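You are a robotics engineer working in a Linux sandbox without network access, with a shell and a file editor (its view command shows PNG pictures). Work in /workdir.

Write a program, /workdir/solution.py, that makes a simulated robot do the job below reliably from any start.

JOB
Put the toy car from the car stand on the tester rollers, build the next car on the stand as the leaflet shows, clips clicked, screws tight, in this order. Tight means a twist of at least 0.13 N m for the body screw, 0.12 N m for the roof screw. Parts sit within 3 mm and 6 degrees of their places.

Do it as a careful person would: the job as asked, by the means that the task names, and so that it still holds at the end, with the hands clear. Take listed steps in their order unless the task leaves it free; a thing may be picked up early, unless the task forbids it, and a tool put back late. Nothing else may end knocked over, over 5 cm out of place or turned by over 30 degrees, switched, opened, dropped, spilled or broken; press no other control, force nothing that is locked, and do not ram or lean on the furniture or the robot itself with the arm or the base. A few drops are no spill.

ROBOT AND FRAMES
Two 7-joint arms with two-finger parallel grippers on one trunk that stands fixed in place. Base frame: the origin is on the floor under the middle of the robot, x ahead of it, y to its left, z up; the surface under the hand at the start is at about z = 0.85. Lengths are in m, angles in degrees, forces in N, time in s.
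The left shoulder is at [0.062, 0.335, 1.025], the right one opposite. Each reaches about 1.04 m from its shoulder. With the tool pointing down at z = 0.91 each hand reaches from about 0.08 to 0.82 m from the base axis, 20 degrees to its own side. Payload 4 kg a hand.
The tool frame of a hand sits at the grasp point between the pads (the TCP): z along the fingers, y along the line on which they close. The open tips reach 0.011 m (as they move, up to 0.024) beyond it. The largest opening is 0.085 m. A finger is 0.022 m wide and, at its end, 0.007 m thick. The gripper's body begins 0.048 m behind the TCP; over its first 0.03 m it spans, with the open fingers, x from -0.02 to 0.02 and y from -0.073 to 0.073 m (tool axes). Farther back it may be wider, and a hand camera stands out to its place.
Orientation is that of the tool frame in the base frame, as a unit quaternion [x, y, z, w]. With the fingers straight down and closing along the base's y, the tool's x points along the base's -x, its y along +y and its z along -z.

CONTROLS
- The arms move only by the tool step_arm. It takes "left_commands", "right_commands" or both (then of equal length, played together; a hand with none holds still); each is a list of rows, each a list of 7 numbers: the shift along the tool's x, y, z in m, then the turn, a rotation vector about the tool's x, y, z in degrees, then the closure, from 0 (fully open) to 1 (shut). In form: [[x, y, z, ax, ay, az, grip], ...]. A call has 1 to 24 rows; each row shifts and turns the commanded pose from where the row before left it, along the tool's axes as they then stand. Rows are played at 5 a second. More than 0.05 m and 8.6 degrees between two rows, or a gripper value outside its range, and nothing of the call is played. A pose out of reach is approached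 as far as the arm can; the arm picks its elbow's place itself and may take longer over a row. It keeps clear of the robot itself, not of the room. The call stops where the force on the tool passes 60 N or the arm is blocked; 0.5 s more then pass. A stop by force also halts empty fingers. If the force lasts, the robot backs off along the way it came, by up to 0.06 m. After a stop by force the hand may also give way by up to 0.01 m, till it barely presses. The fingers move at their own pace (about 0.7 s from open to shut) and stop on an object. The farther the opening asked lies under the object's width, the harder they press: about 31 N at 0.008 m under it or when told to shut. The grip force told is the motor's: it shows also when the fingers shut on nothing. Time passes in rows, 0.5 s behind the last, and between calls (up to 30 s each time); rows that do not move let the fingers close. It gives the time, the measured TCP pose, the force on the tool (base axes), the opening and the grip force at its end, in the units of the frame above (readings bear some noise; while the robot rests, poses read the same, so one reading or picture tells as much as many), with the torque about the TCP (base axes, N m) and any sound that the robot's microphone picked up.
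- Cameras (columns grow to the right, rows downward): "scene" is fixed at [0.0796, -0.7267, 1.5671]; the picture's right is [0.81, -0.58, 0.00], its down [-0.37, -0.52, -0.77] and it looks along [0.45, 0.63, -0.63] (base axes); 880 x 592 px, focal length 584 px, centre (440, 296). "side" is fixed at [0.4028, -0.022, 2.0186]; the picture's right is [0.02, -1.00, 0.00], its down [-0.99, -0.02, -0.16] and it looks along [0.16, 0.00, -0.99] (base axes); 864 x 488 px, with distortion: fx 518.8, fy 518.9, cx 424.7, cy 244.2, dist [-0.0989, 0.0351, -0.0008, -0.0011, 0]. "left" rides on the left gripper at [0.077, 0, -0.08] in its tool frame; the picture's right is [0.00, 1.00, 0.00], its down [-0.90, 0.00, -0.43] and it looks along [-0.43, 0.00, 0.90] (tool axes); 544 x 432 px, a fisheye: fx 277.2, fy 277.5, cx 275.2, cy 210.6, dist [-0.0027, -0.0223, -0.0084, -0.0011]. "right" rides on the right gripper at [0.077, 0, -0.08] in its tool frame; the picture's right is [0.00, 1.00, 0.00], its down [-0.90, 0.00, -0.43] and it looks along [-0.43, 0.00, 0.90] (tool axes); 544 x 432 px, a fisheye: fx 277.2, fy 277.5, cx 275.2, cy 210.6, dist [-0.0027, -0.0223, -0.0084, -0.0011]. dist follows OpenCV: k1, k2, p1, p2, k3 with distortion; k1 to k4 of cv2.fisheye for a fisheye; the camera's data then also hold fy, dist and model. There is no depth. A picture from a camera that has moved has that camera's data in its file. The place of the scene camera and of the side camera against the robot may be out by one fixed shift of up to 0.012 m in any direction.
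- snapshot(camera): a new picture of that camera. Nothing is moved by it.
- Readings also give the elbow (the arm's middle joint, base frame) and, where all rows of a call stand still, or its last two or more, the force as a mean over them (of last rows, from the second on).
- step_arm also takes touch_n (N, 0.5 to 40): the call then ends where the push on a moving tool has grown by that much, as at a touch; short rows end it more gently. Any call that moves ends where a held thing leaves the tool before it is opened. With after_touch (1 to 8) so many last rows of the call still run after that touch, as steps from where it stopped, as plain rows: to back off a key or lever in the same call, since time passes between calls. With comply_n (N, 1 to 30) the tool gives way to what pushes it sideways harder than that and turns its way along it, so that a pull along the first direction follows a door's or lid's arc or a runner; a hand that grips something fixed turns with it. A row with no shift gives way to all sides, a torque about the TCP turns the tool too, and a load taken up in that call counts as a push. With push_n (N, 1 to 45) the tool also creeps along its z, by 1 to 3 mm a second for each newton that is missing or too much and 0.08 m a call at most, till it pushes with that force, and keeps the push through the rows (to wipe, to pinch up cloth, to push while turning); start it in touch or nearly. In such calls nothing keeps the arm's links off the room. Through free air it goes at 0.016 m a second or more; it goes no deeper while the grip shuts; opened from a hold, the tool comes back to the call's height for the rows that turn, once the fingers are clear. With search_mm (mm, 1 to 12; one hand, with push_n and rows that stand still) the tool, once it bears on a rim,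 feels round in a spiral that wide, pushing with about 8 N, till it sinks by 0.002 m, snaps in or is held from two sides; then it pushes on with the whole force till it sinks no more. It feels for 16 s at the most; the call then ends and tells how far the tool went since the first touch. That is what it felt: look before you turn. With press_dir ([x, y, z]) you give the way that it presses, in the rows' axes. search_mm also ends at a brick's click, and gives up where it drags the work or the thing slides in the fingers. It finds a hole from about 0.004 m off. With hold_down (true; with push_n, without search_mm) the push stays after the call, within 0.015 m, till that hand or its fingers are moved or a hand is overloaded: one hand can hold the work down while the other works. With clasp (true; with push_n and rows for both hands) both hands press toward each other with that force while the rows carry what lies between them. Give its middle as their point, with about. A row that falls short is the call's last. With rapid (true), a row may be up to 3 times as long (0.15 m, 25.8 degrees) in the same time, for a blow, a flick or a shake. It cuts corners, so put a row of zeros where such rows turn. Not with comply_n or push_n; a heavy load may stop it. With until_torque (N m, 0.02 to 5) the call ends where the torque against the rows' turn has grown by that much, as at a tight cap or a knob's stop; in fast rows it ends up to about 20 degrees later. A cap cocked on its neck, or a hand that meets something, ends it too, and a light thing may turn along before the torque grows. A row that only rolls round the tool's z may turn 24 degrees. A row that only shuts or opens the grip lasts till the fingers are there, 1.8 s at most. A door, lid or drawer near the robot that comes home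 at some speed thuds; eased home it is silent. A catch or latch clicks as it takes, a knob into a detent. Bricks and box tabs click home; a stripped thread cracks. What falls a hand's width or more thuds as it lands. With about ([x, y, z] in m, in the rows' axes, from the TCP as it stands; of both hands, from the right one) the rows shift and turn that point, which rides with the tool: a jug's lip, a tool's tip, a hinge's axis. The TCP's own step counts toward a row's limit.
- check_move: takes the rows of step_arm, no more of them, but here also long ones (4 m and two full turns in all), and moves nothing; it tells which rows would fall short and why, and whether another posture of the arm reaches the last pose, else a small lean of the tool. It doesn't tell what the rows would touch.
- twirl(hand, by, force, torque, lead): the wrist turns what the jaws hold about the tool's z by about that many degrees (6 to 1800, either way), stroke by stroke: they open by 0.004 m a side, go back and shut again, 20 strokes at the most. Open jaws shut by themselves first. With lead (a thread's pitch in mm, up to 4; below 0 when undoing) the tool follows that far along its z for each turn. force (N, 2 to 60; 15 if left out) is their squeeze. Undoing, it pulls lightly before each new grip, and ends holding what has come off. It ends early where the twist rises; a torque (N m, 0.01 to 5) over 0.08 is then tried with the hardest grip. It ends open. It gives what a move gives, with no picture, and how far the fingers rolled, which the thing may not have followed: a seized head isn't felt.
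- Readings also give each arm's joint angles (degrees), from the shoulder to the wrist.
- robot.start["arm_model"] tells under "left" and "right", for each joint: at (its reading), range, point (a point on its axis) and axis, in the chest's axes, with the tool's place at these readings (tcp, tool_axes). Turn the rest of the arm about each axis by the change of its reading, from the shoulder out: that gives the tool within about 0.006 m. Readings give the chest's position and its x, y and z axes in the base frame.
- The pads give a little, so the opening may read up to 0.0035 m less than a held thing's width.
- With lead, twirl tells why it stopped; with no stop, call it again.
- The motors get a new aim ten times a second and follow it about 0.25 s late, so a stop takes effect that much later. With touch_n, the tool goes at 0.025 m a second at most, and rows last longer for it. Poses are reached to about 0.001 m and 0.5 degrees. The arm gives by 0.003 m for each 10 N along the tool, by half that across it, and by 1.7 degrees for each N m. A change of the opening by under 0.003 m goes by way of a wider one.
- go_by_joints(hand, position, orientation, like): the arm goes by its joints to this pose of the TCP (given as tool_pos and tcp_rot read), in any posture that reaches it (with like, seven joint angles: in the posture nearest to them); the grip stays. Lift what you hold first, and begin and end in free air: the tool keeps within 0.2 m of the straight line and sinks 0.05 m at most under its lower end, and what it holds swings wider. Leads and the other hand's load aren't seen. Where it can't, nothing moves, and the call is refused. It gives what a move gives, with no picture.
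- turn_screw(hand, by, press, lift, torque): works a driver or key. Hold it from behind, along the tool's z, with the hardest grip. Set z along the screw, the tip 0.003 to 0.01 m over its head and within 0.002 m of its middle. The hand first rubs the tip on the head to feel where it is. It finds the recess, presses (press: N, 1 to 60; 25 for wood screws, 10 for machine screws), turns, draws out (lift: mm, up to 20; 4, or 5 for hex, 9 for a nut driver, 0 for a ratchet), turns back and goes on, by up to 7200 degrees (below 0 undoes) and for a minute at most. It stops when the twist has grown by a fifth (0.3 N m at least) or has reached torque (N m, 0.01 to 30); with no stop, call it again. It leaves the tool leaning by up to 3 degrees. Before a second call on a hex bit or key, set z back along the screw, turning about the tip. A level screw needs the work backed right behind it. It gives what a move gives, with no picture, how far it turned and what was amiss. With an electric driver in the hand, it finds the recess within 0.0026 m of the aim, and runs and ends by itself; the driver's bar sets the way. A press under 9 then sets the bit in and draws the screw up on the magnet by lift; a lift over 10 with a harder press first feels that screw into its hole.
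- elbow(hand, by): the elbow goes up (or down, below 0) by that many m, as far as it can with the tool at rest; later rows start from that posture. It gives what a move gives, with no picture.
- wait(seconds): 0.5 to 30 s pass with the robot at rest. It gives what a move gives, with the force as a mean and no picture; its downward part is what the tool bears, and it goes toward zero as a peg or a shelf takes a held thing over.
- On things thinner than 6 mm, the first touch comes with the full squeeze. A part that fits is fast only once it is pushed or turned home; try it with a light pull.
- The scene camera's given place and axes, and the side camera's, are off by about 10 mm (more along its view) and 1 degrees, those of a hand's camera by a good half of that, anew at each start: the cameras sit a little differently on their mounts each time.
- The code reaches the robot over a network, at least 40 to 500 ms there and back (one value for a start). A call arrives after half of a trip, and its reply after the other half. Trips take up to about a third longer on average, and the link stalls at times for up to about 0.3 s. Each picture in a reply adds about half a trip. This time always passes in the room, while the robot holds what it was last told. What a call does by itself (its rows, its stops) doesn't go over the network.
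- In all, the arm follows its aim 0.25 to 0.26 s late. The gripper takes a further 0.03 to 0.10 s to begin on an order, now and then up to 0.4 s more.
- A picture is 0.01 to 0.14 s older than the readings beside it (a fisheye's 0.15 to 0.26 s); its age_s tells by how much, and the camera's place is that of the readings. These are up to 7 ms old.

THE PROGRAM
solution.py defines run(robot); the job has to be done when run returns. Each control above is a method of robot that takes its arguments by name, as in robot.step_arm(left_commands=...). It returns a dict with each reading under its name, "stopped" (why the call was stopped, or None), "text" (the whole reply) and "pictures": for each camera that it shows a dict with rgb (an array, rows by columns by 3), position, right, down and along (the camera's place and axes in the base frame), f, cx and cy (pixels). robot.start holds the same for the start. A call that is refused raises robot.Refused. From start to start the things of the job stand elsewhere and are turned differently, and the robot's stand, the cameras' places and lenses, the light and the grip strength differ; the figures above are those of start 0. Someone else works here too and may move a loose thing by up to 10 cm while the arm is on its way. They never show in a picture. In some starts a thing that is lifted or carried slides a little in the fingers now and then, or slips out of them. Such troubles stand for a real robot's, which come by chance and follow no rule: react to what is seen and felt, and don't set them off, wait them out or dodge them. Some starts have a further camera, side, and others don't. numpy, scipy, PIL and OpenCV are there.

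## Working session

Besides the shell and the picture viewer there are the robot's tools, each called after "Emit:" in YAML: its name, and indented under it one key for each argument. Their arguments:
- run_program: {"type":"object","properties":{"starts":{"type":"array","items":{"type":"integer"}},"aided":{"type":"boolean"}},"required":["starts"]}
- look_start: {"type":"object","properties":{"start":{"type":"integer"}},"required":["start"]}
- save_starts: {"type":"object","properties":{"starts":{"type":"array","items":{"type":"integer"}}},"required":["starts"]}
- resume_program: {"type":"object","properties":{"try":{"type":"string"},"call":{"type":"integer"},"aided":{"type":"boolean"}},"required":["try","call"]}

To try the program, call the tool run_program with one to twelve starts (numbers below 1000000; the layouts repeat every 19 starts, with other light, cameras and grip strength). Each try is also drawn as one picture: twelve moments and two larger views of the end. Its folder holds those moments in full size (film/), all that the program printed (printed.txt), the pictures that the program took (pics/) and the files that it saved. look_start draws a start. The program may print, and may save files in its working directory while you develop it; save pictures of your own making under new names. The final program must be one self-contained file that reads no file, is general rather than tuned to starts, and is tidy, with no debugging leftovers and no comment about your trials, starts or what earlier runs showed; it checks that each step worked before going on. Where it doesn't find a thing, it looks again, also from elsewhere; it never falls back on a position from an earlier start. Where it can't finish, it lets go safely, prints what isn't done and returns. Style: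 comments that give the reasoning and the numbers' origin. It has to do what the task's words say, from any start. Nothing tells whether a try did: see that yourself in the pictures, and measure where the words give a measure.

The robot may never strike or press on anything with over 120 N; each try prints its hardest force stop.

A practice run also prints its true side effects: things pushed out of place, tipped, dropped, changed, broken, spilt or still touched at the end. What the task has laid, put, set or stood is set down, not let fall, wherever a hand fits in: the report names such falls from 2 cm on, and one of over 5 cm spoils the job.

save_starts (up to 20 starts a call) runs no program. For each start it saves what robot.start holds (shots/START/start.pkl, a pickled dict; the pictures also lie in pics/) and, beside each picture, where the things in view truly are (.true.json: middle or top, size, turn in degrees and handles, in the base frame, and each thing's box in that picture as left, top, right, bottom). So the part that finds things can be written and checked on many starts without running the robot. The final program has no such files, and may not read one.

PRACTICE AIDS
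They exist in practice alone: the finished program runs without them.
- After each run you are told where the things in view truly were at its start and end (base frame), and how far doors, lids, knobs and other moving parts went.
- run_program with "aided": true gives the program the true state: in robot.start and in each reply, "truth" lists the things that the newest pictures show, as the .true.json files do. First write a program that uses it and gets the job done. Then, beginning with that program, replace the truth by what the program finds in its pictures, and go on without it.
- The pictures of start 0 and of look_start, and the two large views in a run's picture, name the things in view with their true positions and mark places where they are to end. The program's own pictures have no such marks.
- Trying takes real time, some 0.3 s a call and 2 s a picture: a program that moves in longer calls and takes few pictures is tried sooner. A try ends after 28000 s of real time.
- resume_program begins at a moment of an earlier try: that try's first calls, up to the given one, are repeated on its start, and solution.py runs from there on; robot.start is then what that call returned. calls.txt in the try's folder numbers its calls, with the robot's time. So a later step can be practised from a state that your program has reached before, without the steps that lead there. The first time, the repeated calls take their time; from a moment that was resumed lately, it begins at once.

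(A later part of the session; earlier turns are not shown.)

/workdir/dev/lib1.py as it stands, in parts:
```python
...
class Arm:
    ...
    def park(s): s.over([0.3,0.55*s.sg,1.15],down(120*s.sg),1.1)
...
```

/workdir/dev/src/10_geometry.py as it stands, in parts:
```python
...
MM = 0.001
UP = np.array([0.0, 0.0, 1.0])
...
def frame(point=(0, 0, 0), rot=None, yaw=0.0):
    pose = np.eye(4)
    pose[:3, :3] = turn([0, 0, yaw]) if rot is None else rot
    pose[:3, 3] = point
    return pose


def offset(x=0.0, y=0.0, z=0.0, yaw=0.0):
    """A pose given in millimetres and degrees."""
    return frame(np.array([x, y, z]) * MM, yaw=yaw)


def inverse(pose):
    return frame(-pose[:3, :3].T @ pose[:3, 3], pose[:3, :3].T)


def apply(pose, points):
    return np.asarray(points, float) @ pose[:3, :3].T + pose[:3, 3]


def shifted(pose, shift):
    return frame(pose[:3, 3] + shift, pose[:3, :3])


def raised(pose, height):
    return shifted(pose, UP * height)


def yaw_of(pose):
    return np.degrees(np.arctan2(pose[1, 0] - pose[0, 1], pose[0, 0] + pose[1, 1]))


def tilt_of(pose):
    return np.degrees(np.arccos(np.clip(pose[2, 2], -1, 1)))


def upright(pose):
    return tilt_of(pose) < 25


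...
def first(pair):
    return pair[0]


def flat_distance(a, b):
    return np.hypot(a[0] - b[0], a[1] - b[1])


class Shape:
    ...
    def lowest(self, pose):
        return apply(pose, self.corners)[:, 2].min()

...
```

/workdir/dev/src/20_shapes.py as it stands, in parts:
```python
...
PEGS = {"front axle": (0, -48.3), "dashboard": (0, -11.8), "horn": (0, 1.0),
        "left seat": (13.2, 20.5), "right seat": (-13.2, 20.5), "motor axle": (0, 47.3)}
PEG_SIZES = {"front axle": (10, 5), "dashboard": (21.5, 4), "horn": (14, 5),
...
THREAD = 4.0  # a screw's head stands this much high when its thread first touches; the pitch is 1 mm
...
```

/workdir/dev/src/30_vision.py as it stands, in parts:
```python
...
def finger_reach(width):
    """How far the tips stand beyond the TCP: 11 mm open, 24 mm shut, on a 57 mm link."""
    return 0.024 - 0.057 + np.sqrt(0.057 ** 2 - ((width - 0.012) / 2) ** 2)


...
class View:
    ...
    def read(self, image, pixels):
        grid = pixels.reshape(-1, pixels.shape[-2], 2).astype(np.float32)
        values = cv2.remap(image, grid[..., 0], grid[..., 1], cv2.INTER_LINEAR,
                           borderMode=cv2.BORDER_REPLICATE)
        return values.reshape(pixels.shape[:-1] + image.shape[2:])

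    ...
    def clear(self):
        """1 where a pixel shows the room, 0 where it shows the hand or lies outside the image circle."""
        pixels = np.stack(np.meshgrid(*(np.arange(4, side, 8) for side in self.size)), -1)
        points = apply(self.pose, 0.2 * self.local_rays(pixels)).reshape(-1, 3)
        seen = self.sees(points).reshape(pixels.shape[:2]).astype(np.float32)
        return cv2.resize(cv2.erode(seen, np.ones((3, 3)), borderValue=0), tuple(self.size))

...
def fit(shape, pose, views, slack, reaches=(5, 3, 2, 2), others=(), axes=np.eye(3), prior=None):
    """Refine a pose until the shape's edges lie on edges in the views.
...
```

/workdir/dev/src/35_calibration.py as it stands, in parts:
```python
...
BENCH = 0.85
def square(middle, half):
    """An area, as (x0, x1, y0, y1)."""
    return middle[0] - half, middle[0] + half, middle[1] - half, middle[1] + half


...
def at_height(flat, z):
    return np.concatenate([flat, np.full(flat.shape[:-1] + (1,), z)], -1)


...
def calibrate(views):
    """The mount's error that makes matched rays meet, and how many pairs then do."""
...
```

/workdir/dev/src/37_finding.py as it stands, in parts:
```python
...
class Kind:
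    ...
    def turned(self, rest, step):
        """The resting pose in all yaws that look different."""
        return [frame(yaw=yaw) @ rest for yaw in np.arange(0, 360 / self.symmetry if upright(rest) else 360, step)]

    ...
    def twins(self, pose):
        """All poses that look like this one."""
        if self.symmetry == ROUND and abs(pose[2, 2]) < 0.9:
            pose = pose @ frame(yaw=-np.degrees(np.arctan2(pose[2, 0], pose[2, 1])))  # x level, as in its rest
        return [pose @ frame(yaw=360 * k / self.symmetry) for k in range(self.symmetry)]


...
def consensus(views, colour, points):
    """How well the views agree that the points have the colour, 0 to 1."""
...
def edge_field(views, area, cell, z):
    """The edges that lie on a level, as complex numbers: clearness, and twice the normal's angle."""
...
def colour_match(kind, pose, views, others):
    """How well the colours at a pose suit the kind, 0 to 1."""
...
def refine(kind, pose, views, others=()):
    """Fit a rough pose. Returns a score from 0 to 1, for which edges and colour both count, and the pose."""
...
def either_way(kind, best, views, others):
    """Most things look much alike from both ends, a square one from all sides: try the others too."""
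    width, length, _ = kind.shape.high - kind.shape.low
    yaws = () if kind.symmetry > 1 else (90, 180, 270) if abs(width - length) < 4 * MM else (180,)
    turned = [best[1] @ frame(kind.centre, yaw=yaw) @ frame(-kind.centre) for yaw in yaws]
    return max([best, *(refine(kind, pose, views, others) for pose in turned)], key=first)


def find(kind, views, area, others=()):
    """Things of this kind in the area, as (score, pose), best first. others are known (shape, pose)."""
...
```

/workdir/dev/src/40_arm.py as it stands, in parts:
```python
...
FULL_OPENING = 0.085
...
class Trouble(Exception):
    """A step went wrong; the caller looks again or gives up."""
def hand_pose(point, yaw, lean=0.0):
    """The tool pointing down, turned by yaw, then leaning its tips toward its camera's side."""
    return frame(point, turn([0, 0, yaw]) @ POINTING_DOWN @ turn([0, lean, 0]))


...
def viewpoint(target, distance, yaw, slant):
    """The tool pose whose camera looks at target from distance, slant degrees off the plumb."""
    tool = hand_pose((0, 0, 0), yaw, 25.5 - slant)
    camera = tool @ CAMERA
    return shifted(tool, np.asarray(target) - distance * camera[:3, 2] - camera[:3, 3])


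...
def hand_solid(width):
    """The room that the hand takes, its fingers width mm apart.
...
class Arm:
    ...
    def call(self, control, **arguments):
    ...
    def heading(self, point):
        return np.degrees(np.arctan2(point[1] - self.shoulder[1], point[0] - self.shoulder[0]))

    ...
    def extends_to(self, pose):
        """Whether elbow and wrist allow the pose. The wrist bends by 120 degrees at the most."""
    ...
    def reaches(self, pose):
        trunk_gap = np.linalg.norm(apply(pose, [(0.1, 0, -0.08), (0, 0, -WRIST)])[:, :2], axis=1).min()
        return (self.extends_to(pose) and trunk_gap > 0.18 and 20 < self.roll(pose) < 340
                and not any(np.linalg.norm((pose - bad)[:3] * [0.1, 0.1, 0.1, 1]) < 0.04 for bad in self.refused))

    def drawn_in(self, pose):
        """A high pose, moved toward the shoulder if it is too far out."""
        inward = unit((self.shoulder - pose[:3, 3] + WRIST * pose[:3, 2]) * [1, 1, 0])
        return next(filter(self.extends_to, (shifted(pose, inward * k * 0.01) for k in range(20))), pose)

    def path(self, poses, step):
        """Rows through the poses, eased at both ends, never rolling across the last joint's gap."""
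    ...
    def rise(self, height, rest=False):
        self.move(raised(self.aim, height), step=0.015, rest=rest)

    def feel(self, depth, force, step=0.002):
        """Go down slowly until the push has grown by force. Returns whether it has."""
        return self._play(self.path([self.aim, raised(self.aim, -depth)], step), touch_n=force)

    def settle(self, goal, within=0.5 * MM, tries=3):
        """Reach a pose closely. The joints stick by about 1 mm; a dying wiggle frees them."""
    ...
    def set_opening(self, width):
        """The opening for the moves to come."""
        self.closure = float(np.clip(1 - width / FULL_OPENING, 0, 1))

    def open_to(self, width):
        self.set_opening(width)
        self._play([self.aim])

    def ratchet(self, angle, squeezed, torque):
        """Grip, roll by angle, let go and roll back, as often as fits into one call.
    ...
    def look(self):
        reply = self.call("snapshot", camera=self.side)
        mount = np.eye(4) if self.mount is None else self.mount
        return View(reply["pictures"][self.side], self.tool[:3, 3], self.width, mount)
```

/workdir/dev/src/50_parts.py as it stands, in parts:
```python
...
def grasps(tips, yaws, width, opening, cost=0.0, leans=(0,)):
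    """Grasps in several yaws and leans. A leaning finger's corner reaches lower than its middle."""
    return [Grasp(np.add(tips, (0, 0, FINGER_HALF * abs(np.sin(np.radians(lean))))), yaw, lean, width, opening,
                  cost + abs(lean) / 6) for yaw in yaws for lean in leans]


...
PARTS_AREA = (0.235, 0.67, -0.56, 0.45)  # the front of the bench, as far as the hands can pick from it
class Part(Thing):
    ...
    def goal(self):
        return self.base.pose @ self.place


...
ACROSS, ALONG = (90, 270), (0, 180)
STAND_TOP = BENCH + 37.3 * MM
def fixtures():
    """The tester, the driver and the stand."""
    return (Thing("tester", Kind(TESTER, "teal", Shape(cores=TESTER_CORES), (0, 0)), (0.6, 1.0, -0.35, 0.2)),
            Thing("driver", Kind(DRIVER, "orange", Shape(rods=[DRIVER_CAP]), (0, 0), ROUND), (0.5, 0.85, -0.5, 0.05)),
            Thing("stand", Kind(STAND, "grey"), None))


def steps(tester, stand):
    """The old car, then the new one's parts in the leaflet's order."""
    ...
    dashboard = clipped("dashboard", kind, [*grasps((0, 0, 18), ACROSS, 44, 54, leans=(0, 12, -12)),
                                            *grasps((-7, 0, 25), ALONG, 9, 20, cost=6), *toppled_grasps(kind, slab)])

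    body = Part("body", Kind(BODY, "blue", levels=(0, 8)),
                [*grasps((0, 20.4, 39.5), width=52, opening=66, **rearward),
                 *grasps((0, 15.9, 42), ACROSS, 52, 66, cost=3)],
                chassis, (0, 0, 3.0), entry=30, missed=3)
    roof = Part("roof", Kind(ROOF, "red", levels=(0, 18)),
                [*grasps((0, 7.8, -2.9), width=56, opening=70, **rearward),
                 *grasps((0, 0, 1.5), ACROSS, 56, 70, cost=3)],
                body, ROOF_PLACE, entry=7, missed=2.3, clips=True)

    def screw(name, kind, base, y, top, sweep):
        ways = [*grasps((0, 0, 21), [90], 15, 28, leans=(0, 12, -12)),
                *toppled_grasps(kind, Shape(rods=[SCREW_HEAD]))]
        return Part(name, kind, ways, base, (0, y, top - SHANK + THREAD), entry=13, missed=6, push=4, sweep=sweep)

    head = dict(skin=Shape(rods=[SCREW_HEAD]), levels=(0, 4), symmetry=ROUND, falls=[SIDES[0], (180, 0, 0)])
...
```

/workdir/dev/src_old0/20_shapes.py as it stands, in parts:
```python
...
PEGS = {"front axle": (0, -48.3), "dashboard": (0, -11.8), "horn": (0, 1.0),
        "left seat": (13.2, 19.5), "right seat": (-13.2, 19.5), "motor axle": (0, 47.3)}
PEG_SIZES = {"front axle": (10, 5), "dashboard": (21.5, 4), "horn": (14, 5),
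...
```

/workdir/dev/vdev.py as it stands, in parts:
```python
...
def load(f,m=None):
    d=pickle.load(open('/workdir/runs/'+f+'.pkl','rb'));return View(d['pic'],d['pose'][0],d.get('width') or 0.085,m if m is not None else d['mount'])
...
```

```bash
cd /workdir; python3 - <<'E'
def sub(f,a,b):
    s=open(f).read(); assert s.count(a)==1,(f,a,s.count(a)); open(f,'w').write(s.replace(a,b))
sub('dev/src/20_shapes.py','"left seat": (13.2, 20.5), "right seat": (-13.2, 20.5)','"left seat": (13.2, 19.5), "right seat": (-13.2, 19.5)')
sub('dev/src/50_parts.py','''                [*grasps((0, 7.8, -2.9), width=56, opening=70, **rearward),
                 *grasps((0, 0, 1.5), ACROSS, 56, 70, cost=3)],''','''                [*grasps((0, 7.8, -2.9), width=56, opening=70, **rearward),
                 *grasps((0, 0, 1.5), ACROSS, 56, 70, cost=3)],''')
E
cat > dev/src/60_bench.py <<'E'

# ----------------------------------------------------------------------------
# Knowing what is where, and moving the hands among it.
# ----------------------------------------------------------------------------

# Each view: the point looked at (x, y), its distance, the hand's roll and the camera's slant.
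# They cover the parts' area from all sides, which the calibration needs too.
SURVEY = {"left": [(0.42, 0.26, 0.28, 45, 0), (0.52, 0.20, 0.26, 95, 30), (0.62, 0.20, 0.26, 120, 5),
                   (0.62, 0.24, 0.27, 205, 25), (0.44, 0.17, 0.23, 200, 30), (0.35, 0.10, 0.26, 255, 15),
                   (0.47, 0.02, 0.22, 305, 0), (0.44, -0.08, 0.28, 230, 35), (0.49, 0.07, 0.2, 150, 5),
                   (0.36, -0.03, 0.25, 70, 35)],
          "right": [(0.40, -0.40, 0.26, 45, 0), (0.46, -0.36, 0.27, 95, 30), (0.38, -0.30, 0.22, 150, 10),
                    (0.38, -0.24, 0.27, 200, 30), (0.34, -0.16, 0.25, 255, 15), (0.44, -0.16, 0.22, 305, 5),
                    (0.38, -0.12, 0.25, 70, 35), (0.42, -0.2, 0.2, 150, 5), (0.46, -0.02, 0.28, 200, 35)]}
# Views of tester and driver, from above the driver's top.
FAR_VIEWS = [hand_pose((x, y, 1.13), 180, 45) for x, y in ((0.66, 0.0), (0.56, -0.16), (0.55, -0.31))]

LOWEST_WAY = BENCH + 0.07  # bins and loose things that are not tracked stand up to 55 mm high
LIKELY, SURE = 0.2, 0.33  # scores: worth a close look, and good enough to grasp


class Bench:
    def __init__(self, robot):
        self.left, self.right = self.arms = Arm(robot, "left"), Arm(robot, "right")
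        self.tester, self.driver, self.stand = fixtures()
        self.parts = steps(self.tester, self.stand)
        self.things = [self.tester, self.driver, self.stand, *self.parts]
        self.overview = []  # the views of the last survey
        self.surveys = 0
        self.footing = None  # a polygon that is surely over the bench

    def known(self, *but):
        return [(thing.shape, thing.pose) for thing in self.things if thing.pose is not None and thing not in but]

    def obstacles(self, *but):
        return np.vstack([np.zeros((0, 3)), *(apply(pose, shape.crust) for shape, pose in self.known(*but))])

    def travel(self, arm, goal, rest=False):
        """Go to a pose, no higher than needed to pass over everything, with the other hand out of the way."""
        for other in self.arms:
            if other is not arm and goal is not arm.park and flat_distance(other.aim[:3, 3], other.park[:3, 3]) > 0.05:
                self.travel(other, other.park)
        solids = [(hand_solid(85), np.eye(4)), (hand_solid(10), np.eye(4))]
        solids += [(arm.load.shape, arm.hold)] if arm.load else []
        points = self.obstacles(arm.load)
        for level in np.arange(LOWEST_WAY, BENCH + 0.3, 0.02):
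            way = [arm.drawn_in(raised(pose, max(0.0, level - min(shape.lowest(pose @ at) for shape, at in solids))))
                   for pose in (arm.aim, goal)]
            if all(shape.gap(pose @ at, points) > 0.012 for pose in arm.path(way, 0.03) for shape, at in solids):
                break
        arm.move(*way, goal, step=0.035 if arm.load else 0.045, rest=rest)

    def look_from(self, arm, pose):
        self.travel(arm, pose, rest=True)
        return arm.look()

    def survey(self):
        """Look over the whole bench, each time from other sides, and find all that is not yet in its place."""
        twist = (0, 12, -12)[self.surveys % 3]
        self.surveys += 1
        self.overview = []
        for arm in self.arms:
            arm.set_opening(FULL_OPENING)
            views = [self.look_from(arm, viewpoint((x, y, BENCH + 0.01), distance,
                                                   arm.heading((x, y)) + arm.sign * roll + twist, slant))
                     for x, y, distance, roll, slant in SURVEY[arm.side]]
            if arm is self.right:
                arm.move(raised(arm.aim, 1.1 - arm.aim[2, 3]))
                views += [self.look_from(arm, pose) for pose in FAR_VIEWS]
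            if arm.mount is None:
                mount, pairs = calibrate(views)
                if pairs < 60:
                    raise Trouble(f"the {arm.side} camera could not be calibrated")
                arm.mount = mount
            for view in views:
                view.mount(arm.mount)
            self.overview += views
        self.take_stock()

    def take_stock(self):
        loose = [thing for thing in self.things if not thing.fixed and thing is not self.stand]
        for thing in loose:
            thing.pose = None
        # Coloured things first: grey and dark ones are easier to tell once those are ruled out.
        for thing in sorted(loose, key=lambda thing: thing.kind.colour in ("dark", "black", "grey")):
            found = find(thing.kind, self.overview, thing.area, self.known())
            if found and (found[0][0] > LIKELY or thing is self.driver):
                thing.pose = found[0][1]
        self.tester.fixed, self.driver.fixed = self.tester.pose is not None, self.driver.pose is not None
        if self.footing is None:
            spots = [part.pose[:2, 3] for part in self.parts if part.pose is not None]
            self.footing = cv2.convexHull(np.float32(spots)) if len(spots) > 2 else None

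    def looks_at(self, target, yaws, distance, slants):
        """Views of a point from about these yaws, by the first hand that can take them all."""
        points = self.obstacles()

        def nearest(arm, yaw):
            options = sorted(itertools.product(slants, (0, 30, -30, 60, -60)),
                             key=lambda option: slants.index(option[0]) + abs(option[1]) / 40)
            poses = (viewpoint(target, distance, yaw + aside, slant) for slant, aside in options)
            return next((pose for pose in poses if arm.reaches(pose) and hand_solid(60).gap(pose, points) > 0.012), None)

        # The left hand fits most parts, so it looks wherever it could also pick.
        arms = self.arms if self.left.extends_to(hand_pose(target + 0.06 * UP, 0)) else self.arms[::-1]
        plans = [(arm, [pose for pose in (nearest(arm, yaw) for yaw in yaws) if pose is not None]) for arm in arms]
        arm, poses = max(plans, key=lambda plan: len(plan[1]))
        arm.set_opening(0.06)
        poses.sort(key=arm.roll)
        if poses and abs(arm.roll(poses[-1]) - arm.roll(arm.aim)) < abs(arm.roll(poses[0]) - arm.roll(arm.aim)):
            poses.reverse()
        return [self.look_from(arm, pose) for pose in poses]

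    def study(self, part, pose):
        """Two close views from opposite sides of a rough pose. Returns the score, the pose and the views."""
        kind, others = part.kind, self.known(part)
        distance = 0.15 + 0.4 * kind.shape.radius
        views = self.looks_at(apply(pose, kind.shape.middle), yaw_of(pose) + np.array([60, 240]), distance, (40, 25, 10))
        best = refine(kind, pose, views, others)
        if not kind.large:
            best = either_way(kind, best, views, others)
        if best[0] < SURE and len(views) > 1:
            best = max([best, *find(kind, views, square(pose[:2, 3], 0.06), others)], key=first)
        return *best, views

    def guesses(self, part):
        """Where a part may be: where it was, near there (it may be moved by 10 cm), then anywhere."""
        if part.pose is not None:
            last = part.pose
            yield last
            views = self.looks_at(np.array([*last[:2, 3], BENCH]), (60, 180, 300), 0.3, (15, 0, 30))
            found = find(part.kind, views, square(last[:2, 3], 0.16), self.known(part)) if len(views) > 1 else []
            yield from [pose for score, pose in found[:2] if score > LIKELY]
        self.survey()
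        yield from [pose for score, pose in find(part.kind, self.overview, part.area, self.known(part))[:3]
                    if score > LIKELY]

    def locate(self, part):
        """Make sure of a part's pose. Returns the close views of it and its score in them."""
        for guess in self.guesses(part):
            score, pose, views = self.study(part, guess)
            if score > SURE:
                part.pose = pose
                return views, score
        raise Trouble("it was not found")

    def free_spots(self, part):
        """Bare places on bench or tray with room for a part and the fingers, the best first."""
        if self.footing is None:
            return []
        cell, reach = 2.5 * MM, part.shape.radius + 0.02
        grid, _, clutter = edge_field(self.overview, PARTS_AREA, cell, BENCH + 2 * MM)
        bare = consensus(self.overview, "bare", at_height(grid, BENCH + 2 * MM))
        mess = cv2.blur(np.float32(clutter + np.maximum(0.7 - bare, 0)), (int(2 * reach / cell),) * 2)
        points = self.obstacles(part)[:, :2]
        spots = []
        for k in np.argsort(mess[::4, ::4], axis=None):
            spot = grid[::4, ::4].reshape(-1, 2)[k]
            if (cv2.pointPolygonTest(self.footing, tuple(map(float, spot)), True) > 0.02
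                    and all(flat_distance(spot, other) > 0.05 for other in spots)
                    and np.linalg.norm(points - spot, axis=1).min() > reach):
                spots.append(spot)
                if len(spots) == 12:
                    break
        return spots
E
cat > dev/src/70_job.py <<'E'

# ----------------------------------------------------------------------------
# The job: each part is located, picked, put in its place and checked.
# ----------------------------------------------------------------------------

ATTEMPTS = 8  # for each part; setting it down to take it anew counts as one
# Where to try, in mm from the place: a peg finds its socket from about 1 mm off.
PECKS = [(0, 0), (0, 1.2), (0, -1.2), (1.2, 0), (-1.2, 0), (1.5, 1.5), (-1.5, -1.5), (1.5, -1.5), (-1.5, 1.5),
         (0, 2.6), (0, -2.6), (2.6, 0), (-2.6, 0)]
TIGHT = 0.17  # N m; the job asks for 0.13, and the wrist's reading is noisy by about 0.03


class Move:
    """One carry: arm takes the part, lying at start, with grasp and brings it to end."""

    def __init__(self, cost, arm, grasp, start, end):
        self.cost, self.arm, self.grasp, self.start, self.end = cost, arm, grasp, start, end
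        self.final = False  # whether end is the part's place


class Job(Bench):

    # Planning

    def stance(self, arm, part, grasp, pose, points):
        """The best way for a hand to hold the part at a pose, as (cost, twin of the pose), or None."""
        floor = min(part.shape.lowest(pose), BENCH + 4 * MM)  # the tray's floor is 4 mm thick
        options = []
        for twin in part.kind.twins(pose):
            tool = twin @ inverse(grasp.hold)
            solids = hand_solid(grasp.width), hand_solid(grasp.opening)
            # Over 62 degrees of lean the wrist would lie on the bench.
            if (tool[2, 2] > -0.47 or solids[0].lowest(tool) < floor + 0.5 * MM
                    or not (arm.reaches(tool) and arm.extends_to(raised(tool, 0.045)))):
                continue
            gap = min(solid.gap(tool, points, 8 * MM) for solid in solids)
            if gap > 0.3 * MM:
                bumped = solids[1].gap(tool, part.bumps) < MM
                options.append((8 - gap / MM + 20 * bumped + abs(arm.roll(tool) - 180) / 100, twin))
        return min(options, key=first, default=None)

    def carry(self, part, start, end, points):
        """The best single move from one pose to another, or None."""
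        best = None
        for grasp, arm in itertools.product(sorted(part.grasps, key=lambda grasp: grasp.cost), self.arms):
            if best and best.cost < grasp.cost:
                break
            taking = self.stance(arm, part, grasp, start, points)
            leaving = taking and self.stance(arm, part, grasp, end, points)
            if leaving and (not best or grasp.cost + taking[0] + leaving[0] < best.cost):
                best = Move(grasp.cost + taking[0] + leaving[0], arm, grasp, taking[1], leaving[1])
        return best

    def plan(self, part):
        """The move to the part's place; else one to a free spot, upright if it can be, from which that gets easier."""
        points = self.obstacles(part)
        move = self.carry(part, part.pose, part.goal, points) if upright(part.pose) else None
        if move:
            move.final = True
            return move
        spots = self.free_spots(part)
        for rest in part.kind.rests:
            if tilt_of(rest) > tilt_of(part.pose) + 30:
                continue
            for spot, pose in itertools.product(spots, part.kind.turned(rest, 45)):
                pose = shifted(pose, [*spot, BENCH])
                move = self.carry(part, part.pose, pose, points)
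                onward = part.goal if upright(rest) else shifted(part.kind.rests[0], [*spot, BENCH])
                if move and self.carry(part, pose, onward, points):
                    return move
        raise Trouble("no hand can get at it")

    # Picking and setting down

    def pick(self, part, move, views, score):
        """Take the part. Returns its pose in the hand as the camera sees it, to tell slips by."""
        arm, grasp = move.arm, move.grasp
        arm.set_opening(grasp.opening * MM)
        tool = move.start @ inverse(grasp.hold)
        above = apply(move.start, part.shape.corners)[:, 2].max() - hand_solid(grasp.opening).lowest(tool) + 4 * MM
        view = self.look_from(arm, raised(tool, above + 0.012))
        pose = self.confirm(part, move.start, view, views, score)
        tool = pose @ inverse(grasp.hold)
        arm.settle(raised(tool, above))
        if arm.feel(above, 5, 0.003):
            # The tips swing down a little as they close.
            arm.rise(1.5 * MM)
            if arm.tool[2, 3] > tool[2, 3] + 4 * MM:
                tips = [(x, side * (grasp.opening / 2 + 3), finger_reach(grasp.opening * MM) / MM + 1)
                        for x in (-8, 0, 8) for side in (-1, 1)]
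                part.bumps = np.vstack([part.bumps, apply(arm.tool, np.array(tips) * MM)])
                raise Trouble("a finger came down on something")
        arm.open_to(0)
        if arm.width < 2 * MM or abs(arm.width / MM - grasp.width) > 4:
            arm.open_to(grasp.opening * MM)
            raise Trouble("the fingers did not close on it")
        # Closing centres and aligns the part between the pads; along them it stays where it was.
        along = (inverse(arm.tool) @ tool)[:3, 3] * [1, 0, 1]
        arm.load, arm.hold, part.bumps = part, frame(along) @ grasp.hold, part.bumps[:0]
        part.pose = arm.tool @ arm.hold
        seen, _ = self.in_hand(arm, arm.look(), arm.hold)
        arm.rise(0.04)
        return seen

    def confirm(self, part, pose, view, views, score):
        """Check in the last view before the grasp that the part still lies at pose, and refine that."""
        kind, others = part.kind, self.known(part)
        tilt = kind.tilt if upright(pose) else 3
        seen, quality = fit(kind.shape, pose, [view], (3, 3, 0.3, tilt, tilt, 5), (4, 3, 2), others)
        moved = np.linalg.norm(apply(seen, kind.shape.middle) - apply(pose, kind.shape.middle))
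        if moved > 3 * MM or quality * colour_match(kind, seen, [view], others) < 0.5 * score:
            raise Trouble("it has been moved")
        return fit(kind.shape, pose, [view, *views], (2, 2, 0.5, tilt, tilt, 3), (2, 2), others)[0]

    def in_hand(self, arm, view, hold):
        """Fit the held part in a view. It can slide and turn only between the pads."""
        pose, quality = fit(arm.load.shape, view.tool @ hold, [view], (2, 0.1, 2, 0.1, 5, 0.1), (4, 3, 2, 2),
                            axes=view.tool[:3, :3])
        return inverse(view.tool) @ pose, quality

    def release(self, arm):
        part, arm.load = arm.load, None
        part.pose = arm.tool @ arm.hold
        # Just over 3 mm: the fingers stand in narrow gaps, and a smaller change would first open them wide.
        arm.open_to(arm.width + (3.3 if part.clips else 6) * MM)
        arm.rise(0.045, rest=True)

    def set_down(self, arm, pose):
        tool = pose @ inverse(arm.hold)
        self.travel(arm, raised(tool, 0.02))
        if not arm.feel(0.035, 3, 0.002):
            raise Trouble("there was nothing to set it on")
        self.release(arm)

    # Fitting

    def track(self, base, view, others):
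        """The new car creeps on its stand under each push: follow it by the part that is built on."""
        if base in self.parts:
            seen, _ = fit(base.shape, base.pose, [view], (2, 2, 0.1, 0.05, 0.05, 1.5), (4, 3, 2, 2), others)
            creep = seen @ inverse(base.pose)
            for part in self.parts[1:]:
                if part.fixed:
                    part.pose = creep @ part.pose

    def insert(self, part, move, seen):
        arm, base = move.arm, part.base
        place = inverse(base.pose) @ move.end

        def tool_over(height, x=0.0, y=0.0):
            return raised(base.pose @ offset(x, y) @ place @ inverse(arm.hold), part.entry + height)

        view = self.look_from(arm, tool_over(0.014))
        self.track(base, view, [*self.known(base, part), (part.shape, view.tool @ arm.hold)])
        slip = self.in_hand(arm, view, seen)[0] @ inverse(seen)
        if np.linalg.norm(apply(slip @ arm.hold, part.shape.corners) - apply(arm.hold, part.shape.corners), axis=1).max() > 1.5 * MM:
            arm.hold = slip @ arm.hold
        arm.heard = ""
        for x, y in PECKS:
            arm.settle(tool_over(3 * MM, x, y), 0.4 * MM)
            arm.feel(part.entry + 0.012, part.push, 0.0015)
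            high = (arm.tool @ arm.hold)[2, 3] - part.goal[2, 3]
            if high < part.missed or (part.clips and "snap" in arm.heard):
                break
            arm.rise(part.entry + 3 * MM - high if high < part.entry else 3 * MM)
        else:
            raise Trouble("it did not go in")
        if part.clips and "snap" not in arm.heard:
            arm.feel(0.012, 25, 0.001)
            if "snap" not in arm.heard:
                raise Trouble("it did not click")
        self.release(arm)
        part.pose = base.pose @ place
        view = arm.look()
        self.track(base, view, self.known(base))
        part.pose = base.pose @ place
        self.check_place(part, view)

    def check_place(self, part, view):
        """Mark the part as fixed if the view shows it in its place."""
        others = self.known(part)
        pose, quality = fit(part.shape, part.pose, [view], (3, 3, 0.1, 0.05, 0.05, 4), (4, 3, 2, 2), others)
        if quality * colour_match(part.kind, pose, [view], others) < 0.12:
            raise Trouble("it is not to be seen in its place")
        if part.base not in self.parts:
            part.pose = pose
        part.fixed = True

    def tighten(self, screw):
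        """Run a screw down in quick, light strokes, then pull it tight with twirl."""
        arm, sweep = self.left, screw.sweep

        def start_pose(base):
            # The tips stand 22 mm over the foot of the screw when it is home, which leaves them 6 mm of its head.
            point = apply(base, screw.place[:3, 3] + UP * ((22 - THREAD) * MM + finger_reach(15 * MM)))
            return hand_pose(point, yaw_of(base) + 270 + sweep)

        arm.set_opening(0.026)
        self.travel(arm, raised(start_pose(screw.base.pose), 0.02))
        arm.settle(raised(start_pose(screw.base.pose), 0.014))
        if arm.feel(0.014, 5, 0.003):
            raise Trouble("a finger came down on something")
        arm.set_opening(0.02)
        arm.heard, turned = "", 0
        # Asked for 3 mm under the head's width the pads slip long before the thread could strip.
        while turned < 1.5 * THREAD * 360:
            stroke = arm.ratchet(2 * sweep, 0.012, 0.08)
            if not stroke:
                break
            turned += stroke
        # The fingers now hold the screw where it belongs on the stand, which also recentres the car.
        centred = screw.base.pose
        for _ in range(int(THREAD * 360 / sweep)):
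            arm.move(start_pose(centred))
            reply = arm.call("twirl", hand=arm.side, by=2 * sweep, force=15, torque=TIGHT, lead=1)
            arm.aim = arm.tool
            arm.set_opening(arm.width)
            if reply["stopped"]:
                break
        arm.rise(0.045, rest=True)
        view = arm.look()
        self.track(screw.base, view, self.known(screw.base))
        if "crack" in arm.heard or not reply["stopped"] or "nothing" in reply["stopped"]:
            raise Trouble("it did not get tight")

    # The whole job

    def let_go(self, origin):
        """After trouble: put back what a hand still holds, and lift the hands clear."""
        for arm in self.arms:
            if arm.load and arm.width > 2 * MM:
                try:
                    arm.rise(0.03)
                    self.set_down(arm, origin)
                except Trouble as trouble:
                    print(f"  while putting it back: {trouble}")
            if arm.load:
                arm.load.pose = frame([*(arm.tool @ arm.hold)[:2, 3], BENCH])
                arm.load = None
                arm.open_to(arm.width + 0.01)
            if arm.aim[2, 3] < 1.0:
                arm.move(arm.drawn_in(raised(arm.aim, 0.04)), step=0.015)

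    def do(self, part):
        """Bring one part to its place. Returns whether that worked."""
        for _ in range(ATTEMPTS):
            origin = part.pose
            try:
                if not part.fixed:
                    views, score = self.locate(part)
                    origin = part.pose
                    if part.base.pose is None:
                        self.find_base(part)
                    move = self.plan(part)
                    seen = self.pick(part, move, views, score)
                    if not move.final:
                        self.set_down(move.arm, move.end)
                        continue
                    self.insert(part, move, seen)
                if part.sweep:
                    self.tighten(part)
                return True
            except Trouble as trouble:
                print(f"{part.name}: {trouble}")
                self.let_go(origin)
        return False

    def find_base(self, part):
        self.survey()
        raise Trouble(f"the {part.base.name} had to be searched for again")

    def run(self):
        todo = list(self.parts)
        try:
            self.survey()
            self.stand.pose = frame([*todo[0].pose[:2, 3], STAND_TOP], yaw=yaw_of(todo[0].pose))
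            while todo and self.do(todo[0]):
                todo.pop(0)
            for arm in self.arms:
                self.travel(arm, arm.park)
        except Trouble as trouble:
            print(f"gave up: {trouble}")
        print("not done: " + ", ".join(part.name for part in todo) if todo else "all done")


def run(robot):
    Job(robot).run()
E
```

```text
(no output)
```

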